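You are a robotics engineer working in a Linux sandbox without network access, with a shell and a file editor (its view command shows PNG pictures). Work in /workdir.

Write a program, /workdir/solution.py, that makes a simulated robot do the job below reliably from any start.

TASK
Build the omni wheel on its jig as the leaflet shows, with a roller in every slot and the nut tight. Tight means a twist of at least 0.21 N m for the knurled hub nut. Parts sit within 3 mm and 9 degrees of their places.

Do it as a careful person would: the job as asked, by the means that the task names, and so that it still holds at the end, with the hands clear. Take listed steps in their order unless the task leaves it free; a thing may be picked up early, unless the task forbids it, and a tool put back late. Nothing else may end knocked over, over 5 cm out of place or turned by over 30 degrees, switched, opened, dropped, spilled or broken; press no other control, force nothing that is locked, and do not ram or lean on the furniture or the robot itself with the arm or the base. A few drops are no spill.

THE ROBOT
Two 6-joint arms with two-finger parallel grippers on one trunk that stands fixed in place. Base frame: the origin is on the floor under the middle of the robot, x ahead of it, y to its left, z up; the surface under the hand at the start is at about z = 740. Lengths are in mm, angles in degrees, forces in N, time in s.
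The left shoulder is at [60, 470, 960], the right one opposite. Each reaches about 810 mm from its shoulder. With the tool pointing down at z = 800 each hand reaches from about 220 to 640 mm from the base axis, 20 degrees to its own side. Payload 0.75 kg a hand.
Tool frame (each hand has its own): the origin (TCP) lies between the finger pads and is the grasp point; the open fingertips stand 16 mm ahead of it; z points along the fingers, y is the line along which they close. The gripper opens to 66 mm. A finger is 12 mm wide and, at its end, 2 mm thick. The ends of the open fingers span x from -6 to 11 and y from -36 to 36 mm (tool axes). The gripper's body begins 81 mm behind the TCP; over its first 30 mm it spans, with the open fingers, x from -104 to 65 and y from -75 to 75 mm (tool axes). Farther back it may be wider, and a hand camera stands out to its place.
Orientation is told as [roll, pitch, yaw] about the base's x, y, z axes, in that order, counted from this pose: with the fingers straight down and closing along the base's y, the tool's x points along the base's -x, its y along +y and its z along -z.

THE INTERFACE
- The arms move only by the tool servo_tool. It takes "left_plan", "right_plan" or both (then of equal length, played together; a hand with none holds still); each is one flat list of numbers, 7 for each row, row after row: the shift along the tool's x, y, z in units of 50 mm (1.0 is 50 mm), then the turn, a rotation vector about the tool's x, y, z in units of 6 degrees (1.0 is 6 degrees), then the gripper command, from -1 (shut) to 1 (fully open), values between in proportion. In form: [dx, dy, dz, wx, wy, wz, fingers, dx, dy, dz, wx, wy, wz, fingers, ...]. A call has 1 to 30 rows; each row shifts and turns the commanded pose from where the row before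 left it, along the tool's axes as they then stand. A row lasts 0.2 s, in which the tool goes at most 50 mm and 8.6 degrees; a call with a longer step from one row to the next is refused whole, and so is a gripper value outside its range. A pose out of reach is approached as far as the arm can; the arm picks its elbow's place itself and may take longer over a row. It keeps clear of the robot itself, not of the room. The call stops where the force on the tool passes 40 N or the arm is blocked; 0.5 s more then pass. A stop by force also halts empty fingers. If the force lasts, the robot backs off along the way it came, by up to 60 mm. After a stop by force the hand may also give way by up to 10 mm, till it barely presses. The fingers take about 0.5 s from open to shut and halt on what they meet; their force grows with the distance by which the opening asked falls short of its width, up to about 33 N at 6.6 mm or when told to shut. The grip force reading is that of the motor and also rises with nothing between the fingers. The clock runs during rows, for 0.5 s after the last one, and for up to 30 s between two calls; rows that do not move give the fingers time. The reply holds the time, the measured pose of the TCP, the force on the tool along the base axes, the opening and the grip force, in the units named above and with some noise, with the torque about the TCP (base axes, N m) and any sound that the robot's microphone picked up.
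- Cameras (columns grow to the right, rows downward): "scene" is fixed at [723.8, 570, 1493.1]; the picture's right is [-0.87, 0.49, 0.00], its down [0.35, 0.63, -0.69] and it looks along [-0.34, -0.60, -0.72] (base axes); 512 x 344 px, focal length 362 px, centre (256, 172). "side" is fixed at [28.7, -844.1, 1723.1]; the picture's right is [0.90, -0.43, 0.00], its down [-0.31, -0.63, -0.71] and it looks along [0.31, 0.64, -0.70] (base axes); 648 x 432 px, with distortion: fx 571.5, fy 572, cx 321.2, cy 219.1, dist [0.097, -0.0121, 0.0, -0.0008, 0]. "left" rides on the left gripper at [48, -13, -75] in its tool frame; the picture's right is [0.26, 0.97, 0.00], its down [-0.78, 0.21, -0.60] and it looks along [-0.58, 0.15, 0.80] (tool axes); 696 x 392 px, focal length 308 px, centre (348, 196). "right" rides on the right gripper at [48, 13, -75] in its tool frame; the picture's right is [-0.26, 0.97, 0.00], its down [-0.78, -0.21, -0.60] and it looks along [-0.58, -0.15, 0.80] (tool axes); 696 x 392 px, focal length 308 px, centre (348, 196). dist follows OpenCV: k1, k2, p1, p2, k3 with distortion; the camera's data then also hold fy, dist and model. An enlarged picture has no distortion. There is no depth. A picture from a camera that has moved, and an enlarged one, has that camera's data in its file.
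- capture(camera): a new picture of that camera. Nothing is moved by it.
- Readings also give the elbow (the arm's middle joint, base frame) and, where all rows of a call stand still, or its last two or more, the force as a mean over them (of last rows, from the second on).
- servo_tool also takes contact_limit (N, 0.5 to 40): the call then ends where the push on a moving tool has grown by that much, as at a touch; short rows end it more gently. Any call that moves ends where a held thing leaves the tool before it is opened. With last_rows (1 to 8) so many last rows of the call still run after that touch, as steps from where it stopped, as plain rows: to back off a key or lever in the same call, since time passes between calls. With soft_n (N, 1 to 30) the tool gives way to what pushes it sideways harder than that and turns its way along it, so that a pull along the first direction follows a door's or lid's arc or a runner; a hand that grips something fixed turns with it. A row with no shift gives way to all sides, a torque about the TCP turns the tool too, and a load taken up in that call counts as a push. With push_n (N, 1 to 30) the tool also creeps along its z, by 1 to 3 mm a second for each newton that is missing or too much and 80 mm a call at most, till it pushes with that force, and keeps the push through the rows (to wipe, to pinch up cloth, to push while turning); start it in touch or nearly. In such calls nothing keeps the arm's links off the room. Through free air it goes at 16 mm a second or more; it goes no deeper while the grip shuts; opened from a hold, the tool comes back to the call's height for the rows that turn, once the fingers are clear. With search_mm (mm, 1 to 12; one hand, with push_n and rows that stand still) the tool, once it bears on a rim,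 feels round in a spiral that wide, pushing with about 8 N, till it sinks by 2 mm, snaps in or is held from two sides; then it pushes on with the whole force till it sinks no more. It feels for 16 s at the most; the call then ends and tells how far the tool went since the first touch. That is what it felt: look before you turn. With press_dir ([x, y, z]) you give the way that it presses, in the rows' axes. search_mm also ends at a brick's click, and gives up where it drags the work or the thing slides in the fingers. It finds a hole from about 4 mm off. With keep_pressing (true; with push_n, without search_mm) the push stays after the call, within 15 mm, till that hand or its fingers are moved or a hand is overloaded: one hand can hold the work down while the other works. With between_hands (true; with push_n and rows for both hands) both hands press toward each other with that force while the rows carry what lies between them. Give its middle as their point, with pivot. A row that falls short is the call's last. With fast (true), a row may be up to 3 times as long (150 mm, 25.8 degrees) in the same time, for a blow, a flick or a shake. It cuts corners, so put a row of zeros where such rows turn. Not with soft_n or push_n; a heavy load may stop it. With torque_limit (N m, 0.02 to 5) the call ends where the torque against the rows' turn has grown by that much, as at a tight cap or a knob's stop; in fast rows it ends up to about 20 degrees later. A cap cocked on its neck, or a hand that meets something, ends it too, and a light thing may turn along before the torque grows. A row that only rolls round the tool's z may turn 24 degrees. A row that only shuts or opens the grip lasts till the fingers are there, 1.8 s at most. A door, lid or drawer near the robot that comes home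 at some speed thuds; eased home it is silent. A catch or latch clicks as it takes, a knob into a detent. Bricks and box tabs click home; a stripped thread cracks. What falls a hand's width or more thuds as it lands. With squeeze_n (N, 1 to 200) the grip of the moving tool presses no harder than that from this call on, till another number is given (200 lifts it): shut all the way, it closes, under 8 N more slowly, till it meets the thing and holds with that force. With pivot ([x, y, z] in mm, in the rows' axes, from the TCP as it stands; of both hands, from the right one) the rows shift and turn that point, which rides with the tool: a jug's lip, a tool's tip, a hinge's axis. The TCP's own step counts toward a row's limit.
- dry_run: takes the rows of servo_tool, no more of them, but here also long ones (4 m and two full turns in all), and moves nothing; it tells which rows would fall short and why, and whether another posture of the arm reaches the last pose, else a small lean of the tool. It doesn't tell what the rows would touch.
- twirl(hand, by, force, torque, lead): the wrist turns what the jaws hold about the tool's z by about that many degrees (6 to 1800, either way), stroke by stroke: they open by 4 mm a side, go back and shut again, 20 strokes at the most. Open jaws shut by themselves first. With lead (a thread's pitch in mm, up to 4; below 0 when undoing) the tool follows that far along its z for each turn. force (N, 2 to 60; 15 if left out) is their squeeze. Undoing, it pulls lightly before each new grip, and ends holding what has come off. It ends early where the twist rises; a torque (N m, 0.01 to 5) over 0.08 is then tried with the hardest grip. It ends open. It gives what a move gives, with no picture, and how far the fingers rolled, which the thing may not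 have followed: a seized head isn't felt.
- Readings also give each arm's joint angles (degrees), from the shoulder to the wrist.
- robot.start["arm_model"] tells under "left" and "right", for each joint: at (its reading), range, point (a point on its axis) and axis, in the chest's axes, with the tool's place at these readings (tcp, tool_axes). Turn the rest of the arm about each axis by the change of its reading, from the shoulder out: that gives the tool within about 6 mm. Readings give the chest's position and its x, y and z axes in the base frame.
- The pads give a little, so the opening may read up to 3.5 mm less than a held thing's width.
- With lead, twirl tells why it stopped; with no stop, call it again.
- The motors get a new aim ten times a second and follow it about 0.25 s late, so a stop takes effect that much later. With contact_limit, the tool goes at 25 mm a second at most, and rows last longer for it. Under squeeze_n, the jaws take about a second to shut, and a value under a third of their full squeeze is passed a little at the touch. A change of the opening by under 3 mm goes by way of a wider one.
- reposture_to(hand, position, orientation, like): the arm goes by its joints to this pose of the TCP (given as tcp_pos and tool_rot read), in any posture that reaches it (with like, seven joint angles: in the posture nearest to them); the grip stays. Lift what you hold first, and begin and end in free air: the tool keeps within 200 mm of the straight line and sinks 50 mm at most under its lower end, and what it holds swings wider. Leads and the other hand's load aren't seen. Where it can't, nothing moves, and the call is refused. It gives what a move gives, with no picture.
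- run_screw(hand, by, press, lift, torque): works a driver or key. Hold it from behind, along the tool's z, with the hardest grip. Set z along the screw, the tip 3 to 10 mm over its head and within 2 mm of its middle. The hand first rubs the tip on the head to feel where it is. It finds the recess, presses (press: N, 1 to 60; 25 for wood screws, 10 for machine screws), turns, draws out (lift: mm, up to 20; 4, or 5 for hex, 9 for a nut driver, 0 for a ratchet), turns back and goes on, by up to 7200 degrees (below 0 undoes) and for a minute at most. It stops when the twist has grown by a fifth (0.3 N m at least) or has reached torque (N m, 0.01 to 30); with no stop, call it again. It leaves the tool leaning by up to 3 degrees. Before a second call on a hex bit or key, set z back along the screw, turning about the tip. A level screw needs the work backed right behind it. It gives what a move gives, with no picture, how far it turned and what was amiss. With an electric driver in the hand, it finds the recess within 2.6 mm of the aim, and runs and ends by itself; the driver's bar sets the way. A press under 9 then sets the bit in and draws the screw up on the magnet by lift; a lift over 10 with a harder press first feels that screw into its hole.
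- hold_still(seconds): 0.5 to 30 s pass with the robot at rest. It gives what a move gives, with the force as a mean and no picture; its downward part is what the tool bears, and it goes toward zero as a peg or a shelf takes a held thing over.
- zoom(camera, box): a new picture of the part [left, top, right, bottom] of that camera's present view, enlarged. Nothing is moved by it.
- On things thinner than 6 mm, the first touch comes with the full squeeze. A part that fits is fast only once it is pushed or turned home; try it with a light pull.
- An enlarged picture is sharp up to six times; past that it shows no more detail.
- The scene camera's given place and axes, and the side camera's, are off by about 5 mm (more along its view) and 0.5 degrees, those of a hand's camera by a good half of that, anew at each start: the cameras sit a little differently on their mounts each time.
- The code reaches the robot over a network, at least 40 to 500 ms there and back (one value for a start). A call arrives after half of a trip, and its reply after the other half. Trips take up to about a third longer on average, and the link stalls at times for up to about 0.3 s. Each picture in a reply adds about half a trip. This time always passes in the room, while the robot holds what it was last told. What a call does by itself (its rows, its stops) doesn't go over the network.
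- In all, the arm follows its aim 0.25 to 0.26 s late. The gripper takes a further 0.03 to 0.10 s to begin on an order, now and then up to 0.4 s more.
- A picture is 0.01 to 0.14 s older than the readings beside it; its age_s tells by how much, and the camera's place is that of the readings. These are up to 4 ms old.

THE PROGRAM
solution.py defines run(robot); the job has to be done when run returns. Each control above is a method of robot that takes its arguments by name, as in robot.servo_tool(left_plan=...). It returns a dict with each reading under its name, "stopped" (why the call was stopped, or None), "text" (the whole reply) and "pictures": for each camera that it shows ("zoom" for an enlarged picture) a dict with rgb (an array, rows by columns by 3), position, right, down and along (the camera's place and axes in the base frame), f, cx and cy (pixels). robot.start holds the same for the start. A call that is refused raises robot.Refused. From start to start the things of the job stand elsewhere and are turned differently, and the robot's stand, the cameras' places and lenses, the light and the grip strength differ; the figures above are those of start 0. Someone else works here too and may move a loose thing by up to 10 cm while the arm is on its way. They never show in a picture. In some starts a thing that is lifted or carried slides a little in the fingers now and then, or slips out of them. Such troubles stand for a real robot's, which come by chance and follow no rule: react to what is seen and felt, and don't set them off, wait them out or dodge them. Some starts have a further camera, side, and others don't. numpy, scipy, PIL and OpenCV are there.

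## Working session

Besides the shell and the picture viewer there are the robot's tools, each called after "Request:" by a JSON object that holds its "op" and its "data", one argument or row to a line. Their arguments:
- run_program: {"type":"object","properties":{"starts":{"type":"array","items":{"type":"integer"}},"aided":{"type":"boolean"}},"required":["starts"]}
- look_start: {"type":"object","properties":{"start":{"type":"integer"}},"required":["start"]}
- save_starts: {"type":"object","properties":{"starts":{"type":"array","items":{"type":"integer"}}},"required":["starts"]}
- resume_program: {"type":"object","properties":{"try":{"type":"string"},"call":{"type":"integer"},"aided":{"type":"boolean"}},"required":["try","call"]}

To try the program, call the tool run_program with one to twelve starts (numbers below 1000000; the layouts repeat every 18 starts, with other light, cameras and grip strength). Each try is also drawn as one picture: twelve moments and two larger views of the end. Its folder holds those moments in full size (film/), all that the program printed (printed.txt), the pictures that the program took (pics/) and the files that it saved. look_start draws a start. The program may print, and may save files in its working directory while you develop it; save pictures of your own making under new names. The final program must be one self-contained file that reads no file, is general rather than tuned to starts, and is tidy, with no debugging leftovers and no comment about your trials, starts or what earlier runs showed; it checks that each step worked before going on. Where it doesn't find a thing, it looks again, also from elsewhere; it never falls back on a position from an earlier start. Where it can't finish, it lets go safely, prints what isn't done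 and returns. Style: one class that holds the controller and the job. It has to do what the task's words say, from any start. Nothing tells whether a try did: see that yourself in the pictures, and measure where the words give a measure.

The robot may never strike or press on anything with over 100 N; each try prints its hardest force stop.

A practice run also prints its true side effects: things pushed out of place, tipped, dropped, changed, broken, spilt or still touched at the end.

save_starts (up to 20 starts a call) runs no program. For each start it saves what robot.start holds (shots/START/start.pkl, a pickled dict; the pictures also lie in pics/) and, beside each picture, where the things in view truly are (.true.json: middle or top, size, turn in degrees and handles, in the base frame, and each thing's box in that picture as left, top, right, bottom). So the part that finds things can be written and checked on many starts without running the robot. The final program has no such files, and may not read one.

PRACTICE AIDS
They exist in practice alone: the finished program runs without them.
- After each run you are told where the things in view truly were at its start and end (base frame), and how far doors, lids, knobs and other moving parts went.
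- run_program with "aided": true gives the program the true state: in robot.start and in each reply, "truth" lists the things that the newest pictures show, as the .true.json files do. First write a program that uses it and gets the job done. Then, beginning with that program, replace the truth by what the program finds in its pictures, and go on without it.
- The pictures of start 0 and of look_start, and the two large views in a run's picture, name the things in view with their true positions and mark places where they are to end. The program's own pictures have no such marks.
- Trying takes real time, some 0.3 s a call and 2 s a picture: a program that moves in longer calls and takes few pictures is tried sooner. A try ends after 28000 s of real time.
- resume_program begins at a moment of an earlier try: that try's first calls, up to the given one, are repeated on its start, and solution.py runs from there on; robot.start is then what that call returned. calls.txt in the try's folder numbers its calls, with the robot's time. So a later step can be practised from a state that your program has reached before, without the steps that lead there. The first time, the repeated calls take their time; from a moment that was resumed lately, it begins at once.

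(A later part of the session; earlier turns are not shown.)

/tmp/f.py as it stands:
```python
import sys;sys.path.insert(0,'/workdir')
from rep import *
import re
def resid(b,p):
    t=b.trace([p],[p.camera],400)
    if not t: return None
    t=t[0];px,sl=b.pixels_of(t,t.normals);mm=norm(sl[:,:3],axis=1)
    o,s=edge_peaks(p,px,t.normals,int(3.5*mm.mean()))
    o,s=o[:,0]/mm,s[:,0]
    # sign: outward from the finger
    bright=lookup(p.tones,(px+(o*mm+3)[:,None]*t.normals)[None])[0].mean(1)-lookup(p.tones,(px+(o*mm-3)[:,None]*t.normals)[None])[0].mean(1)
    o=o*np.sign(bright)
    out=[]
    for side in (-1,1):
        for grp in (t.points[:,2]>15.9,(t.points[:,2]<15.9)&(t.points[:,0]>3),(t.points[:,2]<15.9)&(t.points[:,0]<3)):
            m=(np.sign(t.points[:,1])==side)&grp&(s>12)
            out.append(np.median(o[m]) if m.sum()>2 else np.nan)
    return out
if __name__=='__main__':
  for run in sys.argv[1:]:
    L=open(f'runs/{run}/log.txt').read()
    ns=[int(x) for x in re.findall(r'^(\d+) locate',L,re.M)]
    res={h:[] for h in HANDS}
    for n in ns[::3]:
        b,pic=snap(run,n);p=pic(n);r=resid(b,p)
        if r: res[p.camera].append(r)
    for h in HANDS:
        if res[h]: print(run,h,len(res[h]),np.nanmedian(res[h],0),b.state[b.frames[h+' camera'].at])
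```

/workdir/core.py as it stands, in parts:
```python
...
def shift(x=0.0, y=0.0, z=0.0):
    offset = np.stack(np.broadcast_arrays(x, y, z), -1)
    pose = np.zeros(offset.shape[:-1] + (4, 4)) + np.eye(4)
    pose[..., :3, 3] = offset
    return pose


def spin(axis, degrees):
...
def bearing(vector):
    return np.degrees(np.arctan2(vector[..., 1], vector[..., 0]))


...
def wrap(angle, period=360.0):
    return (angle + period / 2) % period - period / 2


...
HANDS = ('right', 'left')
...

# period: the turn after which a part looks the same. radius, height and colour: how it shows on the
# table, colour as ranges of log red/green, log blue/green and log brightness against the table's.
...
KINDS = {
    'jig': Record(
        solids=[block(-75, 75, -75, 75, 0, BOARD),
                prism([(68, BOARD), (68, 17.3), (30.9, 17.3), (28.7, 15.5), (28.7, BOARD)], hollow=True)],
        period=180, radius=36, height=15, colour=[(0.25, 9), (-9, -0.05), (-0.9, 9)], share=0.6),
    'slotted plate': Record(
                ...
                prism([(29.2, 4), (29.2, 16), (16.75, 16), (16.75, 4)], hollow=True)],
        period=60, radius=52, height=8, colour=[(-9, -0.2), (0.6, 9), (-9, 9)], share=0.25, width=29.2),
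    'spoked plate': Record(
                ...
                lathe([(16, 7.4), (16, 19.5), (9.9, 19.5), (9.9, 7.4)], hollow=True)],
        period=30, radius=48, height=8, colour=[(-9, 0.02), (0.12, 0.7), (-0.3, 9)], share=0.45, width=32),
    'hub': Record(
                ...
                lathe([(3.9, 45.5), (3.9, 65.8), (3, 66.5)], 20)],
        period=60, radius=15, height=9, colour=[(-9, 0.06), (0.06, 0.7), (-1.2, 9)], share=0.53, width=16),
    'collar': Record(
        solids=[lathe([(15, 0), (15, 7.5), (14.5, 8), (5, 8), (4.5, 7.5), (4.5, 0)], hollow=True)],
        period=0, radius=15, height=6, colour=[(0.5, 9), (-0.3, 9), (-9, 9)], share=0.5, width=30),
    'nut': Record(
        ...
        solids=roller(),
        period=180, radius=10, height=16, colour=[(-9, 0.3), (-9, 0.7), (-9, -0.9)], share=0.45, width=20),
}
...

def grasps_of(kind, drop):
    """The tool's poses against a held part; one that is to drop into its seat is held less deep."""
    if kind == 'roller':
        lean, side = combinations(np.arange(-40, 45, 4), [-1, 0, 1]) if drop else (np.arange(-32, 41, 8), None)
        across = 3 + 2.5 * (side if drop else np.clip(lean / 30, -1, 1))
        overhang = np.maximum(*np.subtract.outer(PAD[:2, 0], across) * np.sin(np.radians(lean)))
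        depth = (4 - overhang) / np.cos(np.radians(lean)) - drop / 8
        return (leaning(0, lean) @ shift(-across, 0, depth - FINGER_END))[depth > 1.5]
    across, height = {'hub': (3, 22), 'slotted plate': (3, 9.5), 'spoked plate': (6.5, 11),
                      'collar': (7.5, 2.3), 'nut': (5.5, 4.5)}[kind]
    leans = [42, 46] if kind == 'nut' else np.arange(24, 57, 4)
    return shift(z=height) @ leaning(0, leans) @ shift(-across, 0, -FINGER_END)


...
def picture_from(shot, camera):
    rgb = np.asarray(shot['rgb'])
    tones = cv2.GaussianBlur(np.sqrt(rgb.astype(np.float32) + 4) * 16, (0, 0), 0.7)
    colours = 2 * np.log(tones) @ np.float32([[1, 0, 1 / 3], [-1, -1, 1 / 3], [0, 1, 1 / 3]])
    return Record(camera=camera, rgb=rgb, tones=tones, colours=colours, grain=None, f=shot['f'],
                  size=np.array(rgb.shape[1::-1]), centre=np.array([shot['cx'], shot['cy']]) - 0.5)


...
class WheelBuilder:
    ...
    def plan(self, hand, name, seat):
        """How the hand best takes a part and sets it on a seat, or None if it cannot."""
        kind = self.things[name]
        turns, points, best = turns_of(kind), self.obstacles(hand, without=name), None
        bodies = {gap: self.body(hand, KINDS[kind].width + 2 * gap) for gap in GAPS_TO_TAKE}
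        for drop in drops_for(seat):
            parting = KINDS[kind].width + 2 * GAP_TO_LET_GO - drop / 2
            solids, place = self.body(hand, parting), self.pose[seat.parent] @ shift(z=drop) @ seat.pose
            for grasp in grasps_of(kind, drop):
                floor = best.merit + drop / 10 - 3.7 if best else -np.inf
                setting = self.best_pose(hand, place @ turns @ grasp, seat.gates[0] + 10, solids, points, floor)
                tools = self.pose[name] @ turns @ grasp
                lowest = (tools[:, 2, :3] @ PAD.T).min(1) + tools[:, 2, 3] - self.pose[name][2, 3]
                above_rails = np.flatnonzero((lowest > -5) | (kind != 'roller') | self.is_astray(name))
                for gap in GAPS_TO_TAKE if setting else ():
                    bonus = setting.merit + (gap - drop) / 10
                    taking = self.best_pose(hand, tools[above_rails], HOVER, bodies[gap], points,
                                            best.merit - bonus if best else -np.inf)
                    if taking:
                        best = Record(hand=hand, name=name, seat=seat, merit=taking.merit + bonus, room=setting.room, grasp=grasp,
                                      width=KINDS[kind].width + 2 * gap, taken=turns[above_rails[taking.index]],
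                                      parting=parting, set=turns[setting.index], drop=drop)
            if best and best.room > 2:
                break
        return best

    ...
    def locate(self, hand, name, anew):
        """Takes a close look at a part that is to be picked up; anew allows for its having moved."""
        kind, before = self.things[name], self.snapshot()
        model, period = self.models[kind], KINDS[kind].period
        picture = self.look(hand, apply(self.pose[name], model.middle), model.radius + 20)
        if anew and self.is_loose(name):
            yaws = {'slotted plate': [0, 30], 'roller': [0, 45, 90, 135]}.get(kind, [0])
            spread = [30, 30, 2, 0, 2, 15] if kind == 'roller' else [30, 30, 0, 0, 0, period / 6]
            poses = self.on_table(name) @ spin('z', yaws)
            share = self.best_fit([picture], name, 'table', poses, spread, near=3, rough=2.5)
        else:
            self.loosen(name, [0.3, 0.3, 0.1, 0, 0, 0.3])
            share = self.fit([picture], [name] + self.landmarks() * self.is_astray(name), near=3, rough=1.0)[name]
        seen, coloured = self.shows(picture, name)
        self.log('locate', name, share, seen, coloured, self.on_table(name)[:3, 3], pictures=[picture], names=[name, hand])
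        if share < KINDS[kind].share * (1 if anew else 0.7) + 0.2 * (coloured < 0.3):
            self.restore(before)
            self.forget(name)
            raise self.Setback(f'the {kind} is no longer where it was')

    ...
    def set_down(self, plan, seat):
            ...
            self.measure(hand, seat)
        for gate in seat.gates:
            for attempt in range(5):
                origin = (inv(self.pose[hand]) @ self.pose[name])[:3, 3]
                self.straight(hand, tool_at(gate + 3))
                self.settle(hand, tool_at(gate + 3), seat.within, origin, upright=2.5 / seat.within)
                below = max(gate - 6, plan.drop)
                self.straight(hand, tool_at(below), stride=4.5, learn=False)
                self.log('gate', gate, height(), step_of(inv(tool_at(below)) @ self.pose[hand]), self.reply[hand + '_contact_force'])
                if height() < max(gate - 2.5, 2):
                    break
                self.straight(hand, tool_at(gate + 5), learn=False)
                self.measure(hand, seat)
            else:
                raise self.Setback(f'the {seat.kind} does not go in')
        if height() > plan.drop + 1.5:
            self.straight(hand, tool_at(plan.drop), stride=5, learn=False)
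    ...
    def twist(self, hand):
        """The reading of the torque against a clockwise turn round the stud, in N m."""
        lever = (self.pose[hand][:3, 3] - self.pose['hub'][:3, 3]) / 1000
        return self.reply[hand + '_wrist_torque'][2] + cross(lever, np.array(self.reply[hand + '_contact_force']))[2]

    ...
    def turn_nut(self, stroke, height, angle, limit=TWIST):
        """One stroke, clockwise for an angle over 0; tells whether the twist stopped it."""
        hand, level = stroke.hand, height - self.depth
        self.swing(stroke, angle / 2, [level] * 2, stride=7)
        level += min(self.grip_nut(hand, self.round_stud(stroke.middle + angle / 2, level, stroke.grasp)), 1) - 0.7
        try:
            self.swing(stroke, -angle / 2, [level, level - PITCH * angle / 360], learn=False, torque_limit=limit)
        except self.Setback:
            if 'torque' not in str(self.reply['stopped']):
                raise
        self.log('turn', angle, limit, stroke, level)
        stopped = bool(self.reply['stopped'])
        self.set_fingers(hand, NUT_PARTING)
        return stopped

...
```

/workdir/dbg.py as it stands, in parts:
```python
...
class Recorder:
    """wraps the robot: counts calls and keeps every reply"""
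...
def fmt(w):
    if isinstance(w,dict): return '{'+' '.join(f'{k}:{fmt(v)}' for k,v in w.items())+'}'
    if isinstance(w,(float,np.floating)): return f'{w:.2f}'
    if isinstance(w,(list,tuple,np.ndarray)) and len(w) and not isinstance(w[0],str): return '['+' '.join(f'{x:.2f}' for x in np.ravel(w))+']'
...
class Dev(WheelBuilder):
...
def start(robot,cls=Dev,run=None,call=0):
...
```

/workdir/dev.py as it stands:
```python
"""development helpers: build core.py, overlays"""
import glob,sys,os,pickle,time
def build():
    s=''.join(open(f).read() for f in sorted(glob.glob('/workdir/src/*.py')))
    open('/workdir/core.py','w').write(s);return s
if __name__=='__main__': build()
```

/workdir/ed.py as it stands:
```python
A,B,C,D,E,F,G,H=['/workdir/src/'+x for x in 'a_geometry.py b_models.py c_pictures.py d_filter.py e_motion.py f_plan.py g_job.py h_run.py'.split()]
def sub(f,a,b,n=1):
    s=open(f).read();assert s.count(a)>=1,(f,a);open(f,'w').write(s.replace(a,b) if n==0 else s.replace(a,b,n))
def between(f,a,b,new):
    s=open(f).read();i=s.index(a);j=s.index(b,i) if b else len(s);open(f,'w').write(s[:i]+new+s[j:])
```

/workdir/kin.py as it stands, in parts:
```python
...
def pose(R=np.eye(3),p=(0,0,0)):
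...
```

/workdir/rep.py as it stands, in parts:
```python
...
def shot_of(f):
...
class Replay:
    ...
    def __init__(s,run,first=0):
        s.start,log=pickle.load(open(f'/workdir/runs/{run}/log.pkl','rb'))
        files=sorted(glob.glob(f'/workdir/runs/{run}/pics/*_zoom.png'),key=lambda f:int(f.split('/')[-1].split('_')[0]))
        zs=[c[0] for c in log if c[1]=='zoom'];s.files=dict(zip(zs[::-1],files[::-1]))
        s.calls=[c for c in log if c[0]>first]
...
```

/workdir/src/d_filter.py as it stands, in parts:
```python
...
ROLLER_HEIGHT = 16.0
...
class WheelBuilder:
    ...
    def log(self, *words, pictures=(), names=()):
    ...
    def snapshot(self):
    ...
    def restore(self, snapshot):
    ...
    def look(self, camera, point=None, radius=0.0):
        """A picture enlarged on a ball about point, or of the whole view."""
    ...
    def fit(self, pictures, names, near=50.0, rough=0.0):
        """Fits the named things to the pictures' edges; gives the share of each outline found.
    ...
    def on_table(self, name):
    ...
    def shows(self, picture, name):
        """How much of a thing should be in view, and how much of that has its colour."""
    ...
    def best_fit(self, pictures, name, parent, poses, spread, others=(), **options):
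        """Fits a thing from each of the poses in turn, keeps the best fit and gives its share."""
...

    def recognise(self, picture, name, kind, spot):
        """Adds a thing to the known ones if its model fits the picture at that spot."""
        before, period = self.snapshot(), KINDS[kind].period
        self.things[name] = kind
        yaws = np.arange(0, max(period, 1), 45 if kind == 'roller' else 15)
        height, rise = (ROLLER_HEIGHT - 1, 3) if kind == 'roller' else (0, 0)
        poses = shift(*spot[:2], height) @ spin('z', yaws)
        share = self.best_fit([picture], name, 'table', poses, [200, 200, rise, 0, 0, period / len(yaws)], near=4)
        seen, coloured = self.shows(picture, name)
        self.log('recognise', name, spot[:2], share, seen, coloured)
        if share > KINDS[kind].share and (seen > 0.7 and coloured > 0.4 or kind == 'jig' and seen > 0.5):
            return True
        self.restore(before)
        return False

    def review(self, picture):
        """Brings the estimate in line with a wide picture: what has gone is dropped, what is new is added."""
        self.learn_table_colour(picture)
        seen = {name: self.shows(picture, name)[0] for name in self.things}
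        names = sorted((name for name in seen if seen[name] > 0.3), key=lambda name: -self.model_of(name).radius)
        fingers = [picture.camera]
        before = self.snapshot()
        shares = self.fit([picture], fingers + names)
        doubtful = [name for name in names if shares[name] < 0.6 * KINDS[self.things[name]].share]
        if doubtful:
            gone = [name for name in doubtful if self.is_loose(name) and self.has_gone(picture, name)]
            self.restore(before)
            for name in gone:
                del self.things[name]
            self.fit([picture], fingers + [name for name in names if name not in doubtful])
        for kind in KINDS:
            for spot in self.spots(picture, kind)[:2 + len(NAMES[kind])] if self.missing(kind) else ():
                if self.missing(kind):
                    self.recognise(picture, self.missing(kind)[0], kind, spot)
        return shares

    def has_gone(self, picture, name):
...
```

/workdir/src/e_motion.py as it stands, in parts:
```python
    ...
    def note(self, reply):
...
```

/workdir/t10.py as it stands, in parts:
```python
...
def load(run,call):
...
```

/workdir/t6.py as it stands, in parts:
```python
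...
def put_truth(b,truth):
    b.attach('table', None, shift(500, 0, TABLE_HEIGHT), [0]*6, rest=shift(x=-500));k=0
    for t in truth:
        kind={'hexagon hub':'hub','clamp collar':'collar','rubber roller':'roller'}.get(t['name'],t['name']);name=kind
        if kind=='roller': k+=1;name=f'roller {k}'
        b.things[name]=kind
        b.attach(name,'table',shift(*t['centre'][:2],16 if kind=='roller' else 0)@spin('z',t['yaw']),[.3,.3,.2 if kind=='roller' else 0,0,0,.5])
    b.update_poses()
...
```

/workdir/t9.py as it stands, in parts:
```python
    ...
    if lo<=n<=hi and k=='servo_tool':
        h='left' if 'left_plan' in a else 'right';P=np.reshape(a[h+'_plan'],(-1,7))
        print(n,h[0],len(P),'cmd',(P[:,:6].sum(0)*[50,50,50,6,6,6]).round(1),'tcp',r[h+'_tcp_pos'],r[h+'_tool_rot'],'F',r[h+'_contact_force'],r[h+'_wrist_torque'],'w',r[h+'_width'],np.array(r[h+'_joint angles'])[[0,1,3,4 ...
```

```bash
cd /workdir && cp -r src old/src_022 && cat > /tmp/e.py <<'E'
import sys;sys.path.insert(0,'/workdir')
from ed import *
sub(D,"""        yaws = np.arange(0, max(period, 1), 45 if kind == 'roller' else 15)
""","""        yaws = np.arange(0, max(period, 1), KINDS[kind].stride)
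""")
sub(D,"period / len(yaws)], near=4)","period / len(yaws)], near=4)")
sub(B,"period=180, radius=36,","period=180, stride=15, radius=36,")
sub(B,"period=60, radius=52,","period=60, stride=6, radius=52,")
sub(B,"period=30, radius=48,","period=30, stride=7.5, radius=48,")
sub(B,"period=60, radius=15,","period=60, stride=15, radius=15,")
sub(B,"period=0, radius=15,","period=0, stride=1, radius=15,",0)
sub(B,"period=180, radius=10,","period=180, stride=45, radius=10,")
sub(D,"""    def review(self, picture):""","""    def find_fingers(self, picture):
        \"\"\"Finds how the camera sits on its hand, from the dark fingers' outline with all inside it blanked.\"\"\"
        blanked = Record(**vars(picture))
        blanked.tones = np.maximum(picture.tones, 0.65 * np.percentile(picture.tones, 70, axis=(0, 1))).astype(np.float32)
        return self.fit([blanked], [picture.camera], rough=2.5)

    def review(self, picture):""")
E
python3 /tmp/e.py && python3 dev.py && cat > t18.py <<'E'
"""replays the surveys with the present code"""
from rep import *
sys.path.insert(0,'/tmp')
from f import resid
import re,multiprocessing as mp
def one(run):
    R=Replay(run);b=Dev(Recorder(R));out=[];rec=[]
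    b.log=lambda *w,**k:rec.append(w)
    seen=set();t0=time.process_time()
    calls=list(R.calls)
    for n,k,a,r in calls[:18]:
        if k!='zoom':
            if 'left_tcp_pos' in r: b.note(r)
            continue
        R.calls=[c for c in calls if c[0]>=n];cam=a['camera'];p=b.look(cam)
        if a['box']==[0,0,696,392]:
            if cam not in seen: b.find_fingers(p)
            seen.add(cam);sh=b.review(p)
            v=[x for k2,x in sh.items() if k2 not in HANDS]
            out.append(f"{np.mean(v) if v else 0:.2f}/{sh.get('slotted plate',0):.2f}")
        else: out.append('J%.2f'%b.fit([p],['jig'])['jig'])
    tr={t['name']:t for t in R.start['truth']}
    sp=tr.get('slotted plate')
    e=wrap(bearing(b.pose['slotted plate'][:2,0])-bearing(b.pose['jig'][:2,0])+90-sp['yaw'],60) if sp and 'slotted plate' in b.things else np.nan
    rs=[f'{w[3]:.2f}' for w in rec if w[0]=='recognise' and w[1]=='slotted plate']
    # fingers against later close pictures
    L=open(f'/workdir/runs/{run}/log.txt').read();res={}
    for n in [int(x) for x in re.findall(r'^(\d+) locate',L,re.M)]:
        c=calls[n-1];cam=c[2]['camera']
        if cam in res: continue
        b.arms[cam].width=calls[n-2][3].get(cam+'_width',b.arms[cam].width)
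        x=resid(b,picture_from(shot_of(R.files[n]),cam))
        if x: res[cam]=np.array(x)[[0,2,3,5]]
    return f"{run:12s} {len(b.things)} {' '.join(out)} yaw {e:5.1f} {rs} {fmt(res)} {time.process_time()-t0:.0f}s"
if __name__=='__main__':
    runs=sys.argv[1:] or [d.split('/')[-2] for d in sorted(glob.glob('/workdir/runs/0[12]*/s'))]
    os.chdir('/workdir/rp')
    with mp.Pool(2) as P:
        for l in P.imap(one,runs): print(l,flush=True)
E
export OMP_NUM_THREADS=1 OPENBLAS_NUM_THREADS=1; timeout 560 python3 t18.py 2>&1 | grep -v Warn
```

```text
multiprocessing.pool.RemoteTraceback: 
"""
Traceback (most recent call last):
  File "/workdir/t18.py", line 15, in one
    R.calls=[c for c in calls if c[0]>=n];cam=a['camera'];p=b.look(cam)
                                                            ~~~~~~^^^^^
  File "/workdir/dbg.py", line 41, in look
    pickle.dump({k:v for k,v in s.__dict__.items() if k not in('robot','models','lenses','reply')},open(f's/{s.robot.n}.pkl','wb'))
    ~~~~~~~~~~~^^^^^^^^^^^^^^^^^^^^^^^^^^^^^^^^^^^^^^^^^^^^^^^^^^^^^^^^^^^^^^^^^^^^^^^^^^^^^^^^^^^^^^^^^^^^^^^^^^^^^^^^^^^^^^^^^^^^
AttributeError: Can't get local object 'one.<locals>.<lambda>'
"""

The above exception was the direct cause of the following exception:

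Traceback (most recent call last):
  File "/workdir/t18.py", line 39, in <module>
    for l in P.imap(one,runs): print(l,flush=True)
             ~~~~~~^^^^^^^^^^
AttributeError: Can't get local object 'one.<locals>.<lambda>'
```

```bash
cd /workdir && sed -i 's/b=Dev(Recorder(R))/b=WheelBuilder(Recorder(R))/' t18.py && export OMP_NUM_THREADS=1 OPENBLAS_NUM_THREADS=1; timeout 570 python3 -W ignore t18.py 2>&1 | grep -v Warn
```

```text
016_start0   18 0.00/0.00 0.76/0.00 0.81/0.00 J0.77 0.75/0.55 0.69/0.57 0.77/0.67 J0.77 yaw   0.5 ['0.71'] {right:[0.20 -0.02 0.04 -1.00] left:[0.15 -0.06 0.18 0.01]} 16s
016_start1   18 0.00/0.00 0.68/0.00 0.85/0.00 J0.76 0.73/0.49 0.74/0.54 0.75/0.62 J0.80 yaw  -0.3 ['0.61'] {right:[0.15 0.02 0.07 -0.12]} 17s
016_start9   18 0.00/0.00 0.71/0.00 0.75/0.00 J0.79 0.87/0.00 0.67/0.61 0.83/0.66 J0.79 yaw  -0.1 ['0.70', '0.52'] {right:[-0.07 -0.22 -0.23 -0.42] left:[-0.03 -0.18 -0.06 -0.24]} 19s
multiprocessing.pool.RemoteTraceback: 
"""
Traceback (most recent call last):
  File "/workdir/t18.py", line 7, in one
    R=Replay(run);b=WheelBuilder(Recorder(R));out=[];rec=[]
                    ~~~~~~~~~~~~^^^^^^^^^^^^^
  File "/workdir/core.py", line 540, in __init__
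    mount=inv(tool) @ camera_pose(start['pictures'][hand]))
                                  ~~~~~~~~~~~~~~~~~^^^^^^
KeyError: 'right'
"""

The above exception was the direct cause of the following exception:

Traceback (most recent call last):
  File "/workdir/t18.py", line 39, in <module>
    for l in P.imap(one,runs): print(l,flush=True)
             ~~~~~~^^^^^^^^^^
KeyError: 'right'
```

```bash
cd /workdir && export OMP_NUM_THREADS=1 OPENBLAS_NUM_THREADS=1; timeout 570 python3 -W ignore t18.py $(cd runs; ls -d 02[012]*) 2>&1 | grep -v Warn
```

```text
020_start13  18 0.00/0.00 0.72/0.00 0.80/0.00 J0.75 0.38/0.21 0.75/0.62 0.80/0.68 J0.82 yaw  -0.1 ['0.67'] {right:[0.04 -0.12 -0.15 -0.28]} 18s
020_start3   18 0.00/0.00 0.71/0.00 0.69/0.00 J0.74 0.77/0.53 0.78/0.57 0.71/0.63 J0.64 yaw   1.5 ['0.36'] {right:[-0.47 0.07 0.05 -0.16]} 18s
020_start5   18 0.00/0.00 0.77/0.00 0.75/0.00 J0.75 0.74/0.47 0.62/0.53 0.69/0.58 J0.77 yaw   0.5 ['0.69'] {right:[0.22 0.09 0.09 -1.19]} 19s
020_start6   18 0.00/0.00 0.62/0.00 0.75/0.00 J0.76 0.87/0.00 0.67/0.50 0.69/0.57 J0.72 yaw -29.9 ['0.48'] {right:[0.03 -0.20 0.07 -0.18]} 17s
020_start7   18 0.00/0.00 0.76/0.00 0.76/0.00 J0.76 0.88/0.00 0.72/0.52 0.69/0.59 J0.78 yaw   0.2 ['0.51'] {right:[0.25 -0.17 -0.17 -0.41]} 17s
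020_start8   18 0.00/0.00 0.76/0.00 0.83/0.00 J0.77 0.67/0.51 0.59/0.54 0.71/0.58 J0.73 yaw   0.5 ['0.64'] {right:[0.14 -0.00 -0.03 -0.26]} 18s
021_start13  18 0.00/0.00 0.73/0.00 0.82/0.00 J0.77 0.59/0.57 0.76/0.62 0.79/0.69 J0.81 yaw  -0.1 ['0.67'] {right:[0.09 -0.10 -0.09 -0.22] left:[0.17 0.08 0.19 -0.04]} 17s
021_start29  17 0.00/0.00 0.71/0.00 0.78/0.00 J0.72 0.74/0.00 0.64/0.52 0.68/0.54 J0.75 yaw   0.9 ['0.62', '0.45'] {right:[0.43 0.00 0.12 -0.20] left:[-0.04 -1.32 0.05 -0.25]} 26s
021_start3   18 0.00/0.00 0.68/0.00 0.69/0.00 J0.73 0.71/0.32 0.75/0.28 0.66/0.32 J0.76 yaw  23.1 ['0.34'] {right:[-0.19 0.06 0.06 -0.11] left:[0.02 1.50 0.18 -0.10]} 18s
021_start34  18 0.00/0.00 0.74/0.00 0.69/0.00 J0.73 0.67/0.45 0.58/0.55 0.76/0.59 J0.71 yaw  -0.0 ['0.72'] {right:[0.37 0.22 0.17 0.02] left:[-0.08 -0.13 -0.38 3.55]} 19s
021_start5   18 0.00/0.00 0.73/0.00 0.77/0.00 J0.78 0.72/0.48 0.59/0.52 0.71/0.59 J0.77 yaw   0.7 ['0.70'] {right:[0.25 0.10 0.23 -0.06] left:[0.26 0.08 0.25 -0.02]} 17s
021_start6   18 0.00/0.00 0.56/0.00 0.76/0.00 J0.75 0.87/0.00 0.73/0.51 0.70/0.62 J0.74 yaw   0.3 ['0.60', '0.49'] {right:[0.02 -0.20 0.04 -0.30] left:[0.14 -0.02 0.08 -0.07]} 19s
021_start7   18 0.00/0.00 0.71/0.00 0.76/0.00 J0.77 0.88/0.00 0.70/0.55 0.70/0.59 J0.79 yaw   0.2 ['0.52'] {right:[0.41 -0.01 0.05 -0.20]} 17s
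021_start8   18 0.00/0.00 0.66/0.00 0.83/0.00 J0.76 0.65/0.52 0.52/0.55 0.72/0.60 J0.72 yaw   0.5 ['0.63'] {right:[0.12 -0.05 -0.11 -0.34] left:[0.18 -2.82 0.51 0.07]} 17s
022_start15  18 0.00/0.00 0.73/0.00 0.77/0.00 J0.76 0.59/0.43 0.67/0.44 0.64/0.54 J0.72 yaw   0.3 ['0.67'] {right:[0.14 -0.06 -0.03 -1.75] left:[0.10 -0.13 0.47 0.00]} 17s
022_start16  18 0.00/0.00 0.69/0.00 0.67/0.00 J0.73 0.83/0.00 0.56/0.41 0.65/0.47 J0.65 yaw  -0.1 ['0.38'] {right:[0.38 -0.05 -0.01 -0.25] left:[-0.04 -0.28 -0.14 -0.27]} 21s
022_start34  18 0.00/0.00 0.68/0.00 0.61/0.00 J0.79 0.62/0.48 0.69/0.54 0.79/0.62 J0.73 yaw  -0.1 ['0.74'] {right:[0.21 0.08 -0.01 -0.11] left:[-0.18 -0.24 0.17 -0.14]} 23s
022_start39  18 0.00/0.00 0.57/0.00 0.69/0.00 J0.72 0.79/0.00 0.75/0.54 0.74/0.62 J0.76 yaw  -0.1 ['0.56', '0.49'] {right:[0.29 -0.06 -0.03 -0.20] left:[-0.05 -0.19 0.18 -0.09]} 20s
022_start41  18 0.00/0.00 0.61/0.00 0.76/0.00 J0.76 0.83/0.00 0.66/0.52 0.73/0.60 J0.78 yaw   0.5 ['0.55', '0.52'] {right:[0.31 -0.03 0.01 -0.22] left:[0.04 -0.18 0.20 -0.01]} 18s
022_start42  18 0.00/0.00 0.68/0.00 0.74/0.00 J0.73 0.60/0.43 0.72/0.49 0.73/0.59 J0.75 yaw   0.1 ['0.63'] {right:[0.42 0.04 -0.00 -0.21] left:[0.20 -0.13 0.34 -0.08]} 16s
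022_start43  18 0.00/0.00 0.64/0.00 0.71/0.00 J0.79 0.77/0.00 0.59/0.52 0.72/0.58 J0.77 yaw   0.3 ['0.39', '0.47'] {right:[0.24 -0.10 -0.06 -0.37] left:[-0.77 -0.23 0.09 -0.12]} 19s
022_start44  18 0.00/0.00 0.67/0.00 0.82/0.00 J0.74 0.64/0.00 0.57/0.43 0.65/0.48 J0.70 yaw   0.4 ['0.64', '0.42'] {right:[0.12 0.01 0.22 -0.03] left:[-0.13 -0.40 -0.14 -0.19]} 18s
022_start47  17 0.00/0.00 0.85/0.00 0.74/0.00 J0.78 0.77/0.00 0.77/0.55 0.72/0.59 J0.73 yaw   0.5 ['0.67', '0.50'] {right:[0.15 -0.00 0.16 -0.13] left:[-0.04 -0.21 0.14 -0.03]} 26s
022_start48  18 0.00/0.00 0.76/0.00 0.85/0.00 J0.75 0.77/0.00 0.61/0.48 0.71/0.52 J0.77 yaw  -0.1 ['0.72', '0.41'] {right:[0.17 -0.01 -0.02 -0.22] left:[-0.06 -0.28 -0.02 -0.15]} 18s
022_start5   18 0.00/0.00 0.76/0.00 0.75/0.00 J0.77 0.74/0.52 0.64/0.50 0.70/0.58 J0.76 yaw   0.6 ['0.71'] {right:[0.17 0.03 0.08 -0.27] left:[0.08 -0.14 0.06 -0.02]} 18s
022_start50  18 0.00/0.00 0.71/0.00 0.74/0.00 J0.77 0.70/0.52 0.75/0.58 0.76/0.70 J0.76 yaw   0.4 ['0.75'] {right:[0.08 -0.14 -0.27 -1.75]} 19s
```

```bash
cd /workdir && cat > /tmp/e.py <<'E'
import sys;sys.path.insert(0,'/workdir')
from ed import *
sub(B,"share=0.25, width=29.2","share=0.4, width=29.2")
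sub(B,"""# period: the turn after which a part looks the same. radius,""","""# period: the turn after which a part looks the same; stride: the steps in which its turn is sought. radius,""")
sub(B,'''def grasps_of(kind, drop):''','''def yaws_of(kind):
    """The turns from which the search for a lying part sets out."""
    about = KINDS[kind]
    return wrap(np.arange(0, about.period, about.stride), about.period) if about.period else np.zeros(1)


def grasps_of(kind, drop):''')
sub(B,"period=0, stride=1,","period=0, stride=0,",0)
sub(B,"depth = (4 - overhang)","depth = (3.7 - overhang)")
sub(F,"lowest > -5","lowest > -4.2")
between(D,"    def recognise(self","        seen, coloured = self.shows(picture, name)\n        self.log('recognise'",'''    def recognise(self, picture, name, kind, spot):
        """Adds a thing to the known ones if its model fits the picture at that spot."""
        before = self.snapshot()
        self.things[name] = kind
        height, rise = (ROLLER_HEIGHT - 1, 3) if kind == 'roller' else (0, 0)
        poses = shift(*spot[:2], height) @ spin('z', yaws_of(kind))
        share = self.best_fit([picture], name, 'table', poses, [200, 200, rise, 0, 0, KINDS[kind].stride], near=4)
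''')
between(D,"        doubtful = [name for name in names","        for kind in KINDS:\n            for spot",'''        doubtful = [name for name in names if shares[name] < 0.85 * KINDS[self.things[name]].share]
        if doubtful:
            self.restore(before)
            self.fit([picture], fingers + [name for name in names if name not in doubtful])
        for name in filter(self.is_loose, doubtful):
            if self.has_gone(picture, name):
                del self.things[name]
            else:
                self.recognise(picture, name, self.things[name], self.on_table(name)[:3, 3])
''')
between(G,"            yaws = {'slotted plate'","            share = self.best_fit([picture], name, 'table'",'''            spread = [30, 30, 2, 0, 2, 15] if kind == 'roller' else [30, 30, 0, 0, 0, KINDS[kind].stride]
            poses = self.on_table(name) @ spin('z', yaws_of(kind))
''')
sub(G,"        model, period = self.models[kind], KINDS[kind].period\n","        model = self.models[kind]\n")
E
python3 /tmp/e.py && python3 dev.py && export OMP_NUM_THREADS=1 OPENBLAS_NUM_THREADS=1 && timeout 570 python3 -W ignore t18.py $(cd runs; ls -d 02[012]*) 2>&1 | cut -c1-130
```

```text
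020_start13  18 0.00/0.00 0.74/0.00 0.81/0.00 J0.77 0.57/0.57 0.71/0.62 0.80/0.68 J0.81 yaw  -0.1 ['0.68'] {right:[0.04 -0.12 -0.1
020_start3   18 0.00/0.00 0.73/0.00 0.69/0.00 J0.76 0.91/0.00 0.78/0.60 0.77/0.64 J0.75 yaw  -0.1 ['0.30', '0.58'] {right:[-0.50 0
020_start5   18 0.00/0.00 0.79/0.00 0.74/0.00 J0.77 0.73/0.49 0.66/0.52 0.68/0.58 J0.77 yaw   0.7 ['0.71'] {right:[0.22 0.08 0.09 
020_start6   18 0.00/0.00 0.60/0.00 0.75/0.00 J0.74 0.88/0.00 0.70/0.54 0.70/0.61 J0.71 yaw   0.0 ['0.62', '0.50'] {right:[0.03 -0
020_start7   18 0.00/0.00 0.73/0.00 0.77/0.00 J0.76 0.88/0.00 0.73/0.52 0.69/0.56 J0.79 yaw -29.5 ['0.48'] {right:[0.26 -0.17 -0.1
020_start8   18 0.00/0.00 0.77/0.00 0.82/0.00 J0.77 0.85/0.00 0.53/0.53 0.72/0.59 J0.70 yaw   0.6 ['0.63', '0.51'] {right:[0.15 -0
021_start13  18 0.00/0.00 0.72/0.00 0.81/0.00 J0.74 0.54/0.56 0.71/0.63 0.80/0.72 J0.82 yaw  -0.1 ['0.67'] {right:[0.08 -0.10 -0.0
021_start29  17 0.00/0.00 0.68/0.00 0.80/0.00 J0.72 0.71/0.00 0.62/0.52 0.66/0.53 J0.68 yaw   0.3 ['0.62', '0.44'] {right:[0.43 -0
021_start3   18 0.00/0.00 0.71/0.00 0.70/0.00 J0.73 0.79/0.54 0.78/0.63 0.79/0.70 J0.75 yaw   0.0 ['0.59'] {right:[-0.19 0.07 0.07
021_start34  18 0.00/0.00 0.72/0.00 0.68/0.00 J0.72 0.66/0.43 0.60/0.54 0.76/0.59 J0.71 yaw  -0.1 ['0.71'] {right:[0.36 0.22 0.17 
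021_start5   18 0.00/0.00 0.77/0.00 0.75/0.00 J0.77 0.71/0.44 0.60/0.53 0.70/0.59 J0.80 yaw   0.6 ['0.72'] {right:[0.26 0.10 0.23 
021_start6   18 0.00/0.00 0.67/0.00 0.76/0.00 J0.75 0.85/0.00 0.71/0.52 0.70/0.58 J0.74 yaw -29.9 ['0.60', '0.52'] {right:[0.02 -0
021_start7   18 0.00/0.00 0.72/0.00 0.76/0.00 J0.76 0.88/0.00 0.74/0.54 0.71/0.61 J0.79 yaw   0.2 ['0.49'] {right:[0.41 -0.01 0.06
021_start8   18 0.00/0.00 0.73/0.00 0.82/0.00 J0.75 0.83/0.00 0.48/0.54 0.71/0.60 J0.69 yaw   0.1 ['0.64', '0.52'] {right:[0.11 -0
022_start15  18 0.00/0.00 0.71/0.00 0.76/0.00 J0.76 0.59/0.41 0.61/0.46 0.69/0.56 J0.72 yaw   0.2 ['0.69'] {right:[0.14 -0.06 -0.0
022_start16  18 0.00/0.00 0.67/0.00 0.67/0.00 J0.73 0.82/0.00 0.50/0.00 0.66/0.48 J0.66 yaw   0.1 ['0.34', '0.44'] {right:[0.39 -0
022_start34  18 0.00/0.00 0.63/0.00 0.73/0.00 J0.78 0.68/0.44 0.60/0.54 0.78/0.61 J0.72 yaw  -0.0 ['0.73'] {right:[0.20 0.08 0.01 
022_start39  18 0.00/0.00 0.59/0.00 0.71/0.00 J0.72 0.79/0.00 0.71/0.54 0.75/0.61 J0.75 yaw  -0.1 ['0.51', '0.50'] {right:[0.29 -0
022_start41  18 0.00/0.00 0.58/0.00 0.79/0.00 J0.75 0.83/0.00 0.67/0.54 0.76/0.59 J0.76 yaw   0.7 ['0.52', '0.53'] {right:[0.31 -0
022_start42  18 0.00/0.00 0.57/0.00 0.76/0.00 J0.73 0.62/0.45 0.69/0.50 0.73/0.59 J0.74 yaw   0.2 ['0.62'] {right:[0.42 0.04 0.01 
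022_start43  18 0.00/0.00 0.69/0.00 0.69/0.00 J0.77 0.89/0.00 0.72/0.53 0.71/0.58 J0.78 yaw   0.4 ['0.60', '0.50'] {right:[0.23 -0
022_start44  18 0.00/0.00 0.73/0.00 0.82/0.00 J0.75 0.62/0.00 0.55/0.45 0.61/0.48 J0.69 yaw   0.5 ['0.65', '0.42'] {right:[0.12 0.
022_start47  17 0.00/0.00 0.80/0.00 0.75/0.00 J0.77 0.73/0.00 0.67/0.56 0.71/0.58 J0.72 yaw   0.7 ['0.71', '0.50'] {right:[0.15 -0
022_start48  18 0.00/0.00 0.78/0.00 0.86/0.00 J0.76 0.73/0.00 0.64/0.00 0.66/0.50 J0.75 yaw   0.1 ['0.70', '0.35', '0.46'] {right:
022_start5   18 0.00/0.00 0.75/0.00 0.74/0.00 J0.78 0.68/0.51 0.57/0.51 0.69/0.58 J0.76 yaw   0.6 ['0.73'] {right:[0.16 0.03 0.09 
022_start50  18 0.00/0.00 0.65/0.00 0.72/0.00 J0.77 0.70/0.54 0.73/0.59 0.77/0.69 J0.76 yaw   0.4 ['0.76'] {right:[0.07 -0.14 -0.2
```

```bash
cd /workdir && for r in 34 16; do echo == $r; grep -E "^[0-9]+ (turn|nut|grip|started|checkpoint home|sits spoked)" runs/022_start$r/log.txt | cut -c1-100 | awk '/ nut /{print $1,$2,$4;next}{print}' | tail -72 | grep -v grip; done
```

```text
== 34
312 nut 55.10
317 turn 78.00 lim 0.30 got 77.41 e [4.50 -1.81 2.94] M 0.23 w 25.10 21.00  
320 nut 54.99
327 turn 78.00 lim 0.30 got 73.02 e [6.12 -1.46 3.26] M -0.05 w 25.70 20.40 STOP 
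330 nut 54.97
337 turn 35.00 lim 0.30 got 34.59 e [3.50 -0.34 5.79] M 0.23 w 24.60 20.90  
340 nut 55.00
344 turn 35.00 lim 0.30 got 33.67 e [0.70 -0.13 2.14] M 0.28 w 26.90 21.10  
347 nut 54.93
351 turn 35.00 lim 0.30 got 34.80 e [2.24 -0.80 4.65] M 0.22 w 25.30 20.60  
354 nut 54.98
358 turn 35.00 lim 0.30 got 33.56 e [0.54 0.03 1.76] M 0.26 w 27.30 21.00  
361 nut 54.86
364 turn 78.00 lim 0.30 got 77.44 e [4.01 -2.01 4.29] M 0.12 w 25.00 21.00  
367 nut 54.83
374 turn 35.00 lim 0.30 got 34.43 e [3.66 0.04 4.30] M 0.18 w 25.20 20.60  
377 nut 54.92
382 turn 35.00 lim 0.30 got 31.38 e [5.33 2.25 4.63] M -0.07 w 24.50 20.90 STOP 
385 nut 54.88
389 turn 35.00 lim 0.30 got 34.62 e [3.14 0.02 4.70] M 0.18 w 25.20 21.40  
392 nut 54.88
395 turn 35.00 lim 0.30 got 34.30 e [3.80 -0.07 3.93] M 0.21 w 25.30 20.70  
398 nut 54.93
402 turn 35.00 lim 0.30 got 34.58 e [3.06 -0.23 3.91] M 0.11 w 25.40 21.10  
405 nut 54.89
405 checkpoint home 54.89 1 6
409 turn 35 lim 0.40 got 34.65 e [3.29 0.38 4.13] M 0.15 w 25.80 21.00  
415 turn 35 lim 0.40 got 33.45 e [2.87 1.54 4.35] M -0.04 w 25.80 21.10 STOP 
418 nut 54.86
421 turn 35 lim 0.50 got 34.34 e [5.06 0.59 3.75] M 0.13 w 25.10 20.70  
426 turn 35 lim 0.50 got 34.27 e [3.82 0.32 3.74] M 0.23 w 25.60 20.50  
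431 turn -35 lim 0.15 got -15.66 e [1.73 0.23 1.72] M 0.04 w 27.10 20.60 STOP 
434 nut 54.71
439 turn -35 lim 0.20 got -34.98 e [1.71 2.98 2.29] M -0.18 w 25.60 21.10  
442 nut 54.67
446 turn -35 lim 0.25 got -35.18 e [1.35 2.71 2.18] M -0.18 w 25.80 20.80  
449 nut 54.63
456 turn -35 lim 0.30 got -34.93 e [0.59 1.36 2.47] M -0.12 w 26.00 20.90  
459 nut 54.57
463 turn -35 lim 0.40 got -34.71 e [0.80 1.94 3.04] M -0.21 w 25.80 21.70  
466 nut 54.56
470 turn -35 lim 0.50 got -35.04 e [0.56 1.41 3.13] M -0.18 w 25.80 20.80  
473 nut 54.49
477 turn -35 lim 0.50 got -34.69 e [0.80 1.94 2.98] M -0.19 w 26.10 20.40  
480 nut 54.44
484 turn -35 lim 0.50 got -35.23 e [0.98 1.92 2.39] M -0.21 w 26.10 21.30  
487 nut 54.42
491 sits spoked plate 0.75 [0.08 0.14 0.25] 0.15
== 16
285 nut 56.69
288 turn 78.00 lim 0.30 got 78.09 e [0.71 -0.60 0.48] M 0.12 w 27.50 33.30  
293 turn 78.00 lim 0.30 got 78.59 e [1.34 -1.37 1.66] M 0.07 w 27.70 33.20  
303 turn 78.00 lim 0.30 got 79.58 e [2.89 -1.67 0.76] M 0.04 w 27.30 33.20  
306 nut 55.92
309 turn 78.00 lim 0.30 got 78.20 e [1.35 -1.15 0.58] M 0.10 w 27.70 32.60  
317 turn 78.00 lim 0.30 got 77.92 e [1.35 -0.12 0.56] M 0.07 w 27.90 33.00  
322 turn 78.00 lim 0.30 got 78.53 e [1.49 -1.52 0.79] M 0.05 w 27.40 33.10  
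325 nut 55.12
329 turn 78.00 lim 0.30 got 78.20 e [0.77 -0.84 0.66] M 0.11 w 27.90 33.10  
332 nut 54.82
338 turn 78.00 lim 0.30 got 78.95 e [0.83 -0.66 0.26] M 0.20 w 26.90 33.00  
341 nut 54.66
346 turn 78.00 lim 0.30 got 77.96 e [2.62 -1.08 1.06] M 0.25 w 26.10 32.90  
349 nut 54.48
353 turn 78.00 lim 0.30 got 66.77 e [4.80 -1.51 3.69] M -0.03 w 24.80 32.80 STOP 
356 nut 54.43
361 turn 35.00 lim 0.30 got 34.71 e [2.99 0.94 3.17] M 0.36 w 25.50 32.60  
364 nut 54.47
372 turn 35.00 lim 0.30 got 34.04 e [2.50 0.29 2.46] M 0.29 w 25.60 32.60  
375 nut 54.43
380 turn 35.00 lim 0.30 got 34.35 e [3.11 0.43 3.70] M 0.26 w 25.00 33.40  
383 nut 54.50
387 turn 35.00 lim 0.30 got 34.68 e [3.36 0.53 3.93] M 0.20 w 25.20 32.50  
390 nut 54.45
393 turn 35.00 lim 0.30 got 33.90 e [2.93 0.23 2.65] M 0.39 w 25.30 32.90  
396 nut 54.56
396 checkpoint home 54.56 1 6
404 turn 35 lim 0.40 got 34.15 e [3.09 -0.35 2.84] M 0.36 w 25.20 32.80  
412 turn 35 lim 0.40 got 34.54 e [2.34 -0.55 3.51] M 0.25 w 25.30 32.90  
418 turn -35 lim 0.15 got -34.03 e [0.58 1.07 2.90] M -0.24 w 25.70 32.70  
421 nut 54.33
425 turn -35 lim 0.20 got -24.74 e [1.37 0.01 3.16] M -0.02 w 25.50 33.20 STOP 
428 nut 54.28
434 turn -35 lim 0.25 got -25.22 e [2.20 1.16 2.67] M 0.07 w 25.20 33.00 STOP 
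437 nut 54.25
440 turn -35 lim 0.30 got -34.19 e [1.17 2.18 2.67] M -0.29 w 25.50 33.40  
443 nut 54.28
447 turn -35 lim 0.40 got -34.32 e [0.20 2.34 0.80] M -0.27 w 26.30 33.40  
450 nut 54.30
454 turn -35 lim 0.50 got -34.47 e [1.13 1.35 1.14] M -0.21 w 27.20 32.70  
457 nut 54.36
460 turn -35 lim 0.50 got -34.65 e [0.65 1.12 0.75] M -0.14 w 27.20 33.00  
463 nut 54.46
467 turn -35 lim 0.50 got -34.72 e [0.69 0.98 1.08] M -0.08 w 27.10 32.20  
470 nut 54.56
474 sits spoked plate 0.75 [-0.09 -0.18 0.36] 0.11
```

```bash
cd /workdir && cat > /tmp/a.py <<'E'
import sys;sys.path.insert(0,'/workdir')
from rep import *
for run,a0,a1 in (('022_start34',300,400),('022_start5',380,440)):
    st,log=pickle.load(open(f'/workdir/runs/{run}/log.pkl','rb'))
    print(run)
    for i,(n,k,a,r) in enumerate(log):
        if not a0<n<a1 or 'torque_limit' not in a: continue
        h='left' if 'left_plan' in a else 'right';p=log[i-1][3]
        t={x['name']:x for x in r.get('truth') or []};c=t.get('clamp collar');
        print(n,h,c and (c['centre'],c['tilt'],c['yaw']),'dTCP',np.subtract(r[h+'_tcp_pos'],p[h+'_tcp_pos']),'w',p[h+'_width'],r[h+'_width'],'F',r[h+'_contact_force'],'M',r[h+'_wrist_torque'],bool(r['stopped']))
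E
python3 /tmp/a.py; grep -E "^[0-9]+ (turn|nut|checkpoint home)" runs/022_start5/log.txt | cut -c1-100 | awk '/ nut /{print $1,$2,$4;next}{print}' | tail -38
```

```text
022_start34
302 right ([564.0, 0.0, 800.0], 1, 43.0) dTCP [ 0.6  5.2 10. ] w 27.9 27.4 F [-5.3, -8.5, 3.7] M [0.11, -0.07, 0.13] False
309 right ([565.0, 0.0, 799.0], 0, 42.0) dTCP [0.2 5.4 9.8] w 28.1 28.1 F [-5.7, -9.5, 2.6] M [0.11, -0.01, 0.22] False
317 right ([562.0, -2.0, 802.0], 4, 41.0) dTCP [ 4.8  4.4 11.7] w 28.3 25.1 F [-1.2, -5.7, 3.8] M [0.08, -0.06, 0.27] False
327 right ([564.0, -2.0, 800.0], 3, 38.0) dTCP [ 4.8  4.7 11.7] w 28.1 25.7 F [8.4, 10.0, -0.1] M [-0.11, 0.08, -0.14] True
337 right ([562.0, -3.0, 802.0], 5, 37.0) dTCP [0.8 5.2 8.8] w 27.8 24.6 F [-2.2, -5.4, 4.3] M [0.07, -0.02, 0.26] False
344 right ([563.0, -1.0, 800.0], 2, 37.0) dTCP [-1.   5.9  5.6] w 28.4 26.9 F [-1.0, -3.5, 2.8] M [0.2, -0.12, 0.29] False
351 right ([562.0, -3.0, 802.0], 5, 37.0) dTCP [-0.3  4.7  8.2] w 28.0 25.3 F [-1.9, -4.7, 3.8] M [0.05, -0.09, 0.24] False
358 right ([564.0, -1.0, 800.0], 2, 36.0) dTCP [-0.9  5.7  5.4] w 28.2 27.3 F [-1.0, -5.2, 3.0] M [0.16, -0.16, 0.27] False
364 right ([561.0, -2.0, 802.0], 5, 35.0) dTCP [ 4.   3.2 12.9] w 28.1 25.0 F [-5.1, -10.7, 5.2] M [0.01, -0.02, 0.2] False
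374 right ([562.0, -3.0, 802.0], 5, 35.0) dTCP [0.7 5.6 8. ] w 28.1 25.2 F [-1.1, -3.8, 2.8] M [0.1, -0.08, 0.2] False
382 right ([563.0, -2.0, 800.0], 3, 37.0) dTCP [2.1 7.1 6.2] w 28.0 24.5 F [7.2, 8.2, -1.5] M [-0.04, 0.06, -0.1] True
389 right ([562.0, -3.0, 802.0], 5, 34.0) dTCP [0.4 5.2 6.9] w 27.8 25.2 F [-1.7, -5.3, 2.9] M [0.1, -0.03, 0.2] False
395 right ([562.0, -3.0, 801.0], 5, 34.0) dTCP [0.7 5.3 7.3] w 28.0 25.3 F [-2.3, -5.0, 3.8] M [0.11, -0.03, 0.24] False
022_start5
383 left ([563.0, 1.0, 801.0], 3, -41.0) dTCP [2.8 1.1 1.9] w 27.3 25.9 F [-4.6, 7.6, 1.5] M [-0.14, -0.11, -0.02] True
394 left ([565.0, 1.0, 800.0], 2, -42.0) dTCP [ -4.3 -11.7   4.9] w 27.8 26.1 F [2.7, -2.1, -2.1] M [0.09, 0.19, -0.05] True
400 left ([564.0, 3.0, 801.0], 4, -43.0) dTCP [ -5.9 -10.5   4.8] w 28.3 26.1 F [-7.9, 4.6, 2.8] M [0.04, -0.11, 0.35] False
409 left ([563.0, 3.0, 801.0], 4, -44.0) dTCP [ -6.6 -10.5   6.4] w 28.1 25.8 F [-5.4, 3.7, 3.6] M [-0.03, -0.1, 0.23] False
418 left ([563.0, 2.0, 801.0], 3, -41.0) dTCP [-0.4  1.6 -0.3] w 27.0 26.1 F [-6.0, 4.4, 1.5] M [-0.1, -0.14, 0.05] True
426 left ([564.0, 1.0, 800.0], 1, -36.0) dTCP [ 2.7  2.1 -3.9] w 27.3 26.0 F [0.8, -0.7, 0.4] M [-0.09, -0.22, -0.02] True
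433 left ([562.0, 3.0, 802.0], 6, -34.0) dTCP [11.  11.4  0.2] w 27.0 24.9 F [-2.0, 5.9, 3.4] M [0.02, -0.09, -0.17] False
316 turn 76.00 lim 0.30 got 75.71 e [-0.69 -0.33 0.48] M 0.19 w 26.80 26.30  
321 turn 76.00 lim 0.30 got 74.63 e [-0.69 -0.94 0.13] M 0.09 w 27.40 25.80  
324 nut 56.09
330 turn 76.00 lim 0.30 got 75.04 e [-1.02 -0.87 -0.10] M 0.11 w 27.00 25.70  
338 turn 76.00 lim 0.30 got 76.18 e [-0.96 -1.53 0.14] M 0.13 w 27.00 25.60  
343 turn 76.00 lim 0.30 got 76.19 e [0.71 -0.93 1.93] M 0.18 w 26.50 26.10  
346 nut 55.46
349 turn 76.00 lim 0.30 got 76.93 e [0.12 -0.83 0.51] M 0.05 w 27.10 26.30  
354 turn 76.00 lim 0.30 got 76.22 e [-0.25 -0.85 0.60] M 0.18 w 27.10 26.50  
358 turn 76.00 lim 0.30 got 75.75 e [-1.33 -1.07 -0.02] M 0.22 w 26.60 26.30  
361 nut 54.69
364 turn 76.00 lim 0.30 got 70.60 e [0.85 -2.52 0.59] M -0.06 w 26.30 26.30 STOP 
367 nut 54.58
375 turn 35.00 lim 0.30 got 33.95 e [-0.12 -0.38 2.10] M 0.31 w 26.10 26.10  
378 nut 54.47
383 turn 76.00 lim 0.30 got 15.35 e [0.65 0.65 2.22] M -0.00 w 25.90 25.70 STOP 
386 nut 54.60
394 turn 35.00 lim 0.30 got 33.08 e [2.01 -2.13 2.62] M -0.05 w 26.10 26.00 STOP 
397 nut 54.46
397 checkpoint home 54.46 2 2
400 turn 35 lim 0.40 got 34.48 e [-0.01 -1.25 2.93] M 0.34 w 26.10 25.90  
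409 turn 35 lim 0.40 got 34.36 e [-0.42 -0.94 3.43] M 0.22 w 25.80 26.10  
418 turn -35 lim 0.15 got -3.36 e [-1.02 -0.57 1.34] M 0.04 w 26.10 26.40 STOP 
421 nut 54.45
426 turn -35 lim 0.20 got -15.03 e [1.59 -1.95 1.15] M -0.02 w 26.00 25.60 STOP 
429 nut 54.38
433 turn -35 lim 0.25 got -35.09 e [4.57 0.14 4.57] M -0.14 w 24.90 25.80  
436 nut 54.47
440 turn -35 lim 0.30 got -35.44 e [2.31 -0.73 2.96] M -0.19 w 26.20 26.40  
443 nut 54.42
449 turn -35 lim 0.40 got -34.41 e [2.30 0.11 3.60] M -0.13 w 26.10 26.20  
452 nut 54.48
456 turn -35 lim 0.50 got -34.31 e [3.42 0.35 4.37] M -0.14 w 25.10 25.80  
459 nut 54.50
463 turn -35 lim 0.50 got -35.07 e [3.97 0.48 3.60] M -0.14 w 25.50 26.10  
466 nut 54.52
470 turn -35 lim 0.50 got -35.30 e [3.49 0.45 4.06] M -0.26 w 25.40 26.10  
473 nut 54.55
```

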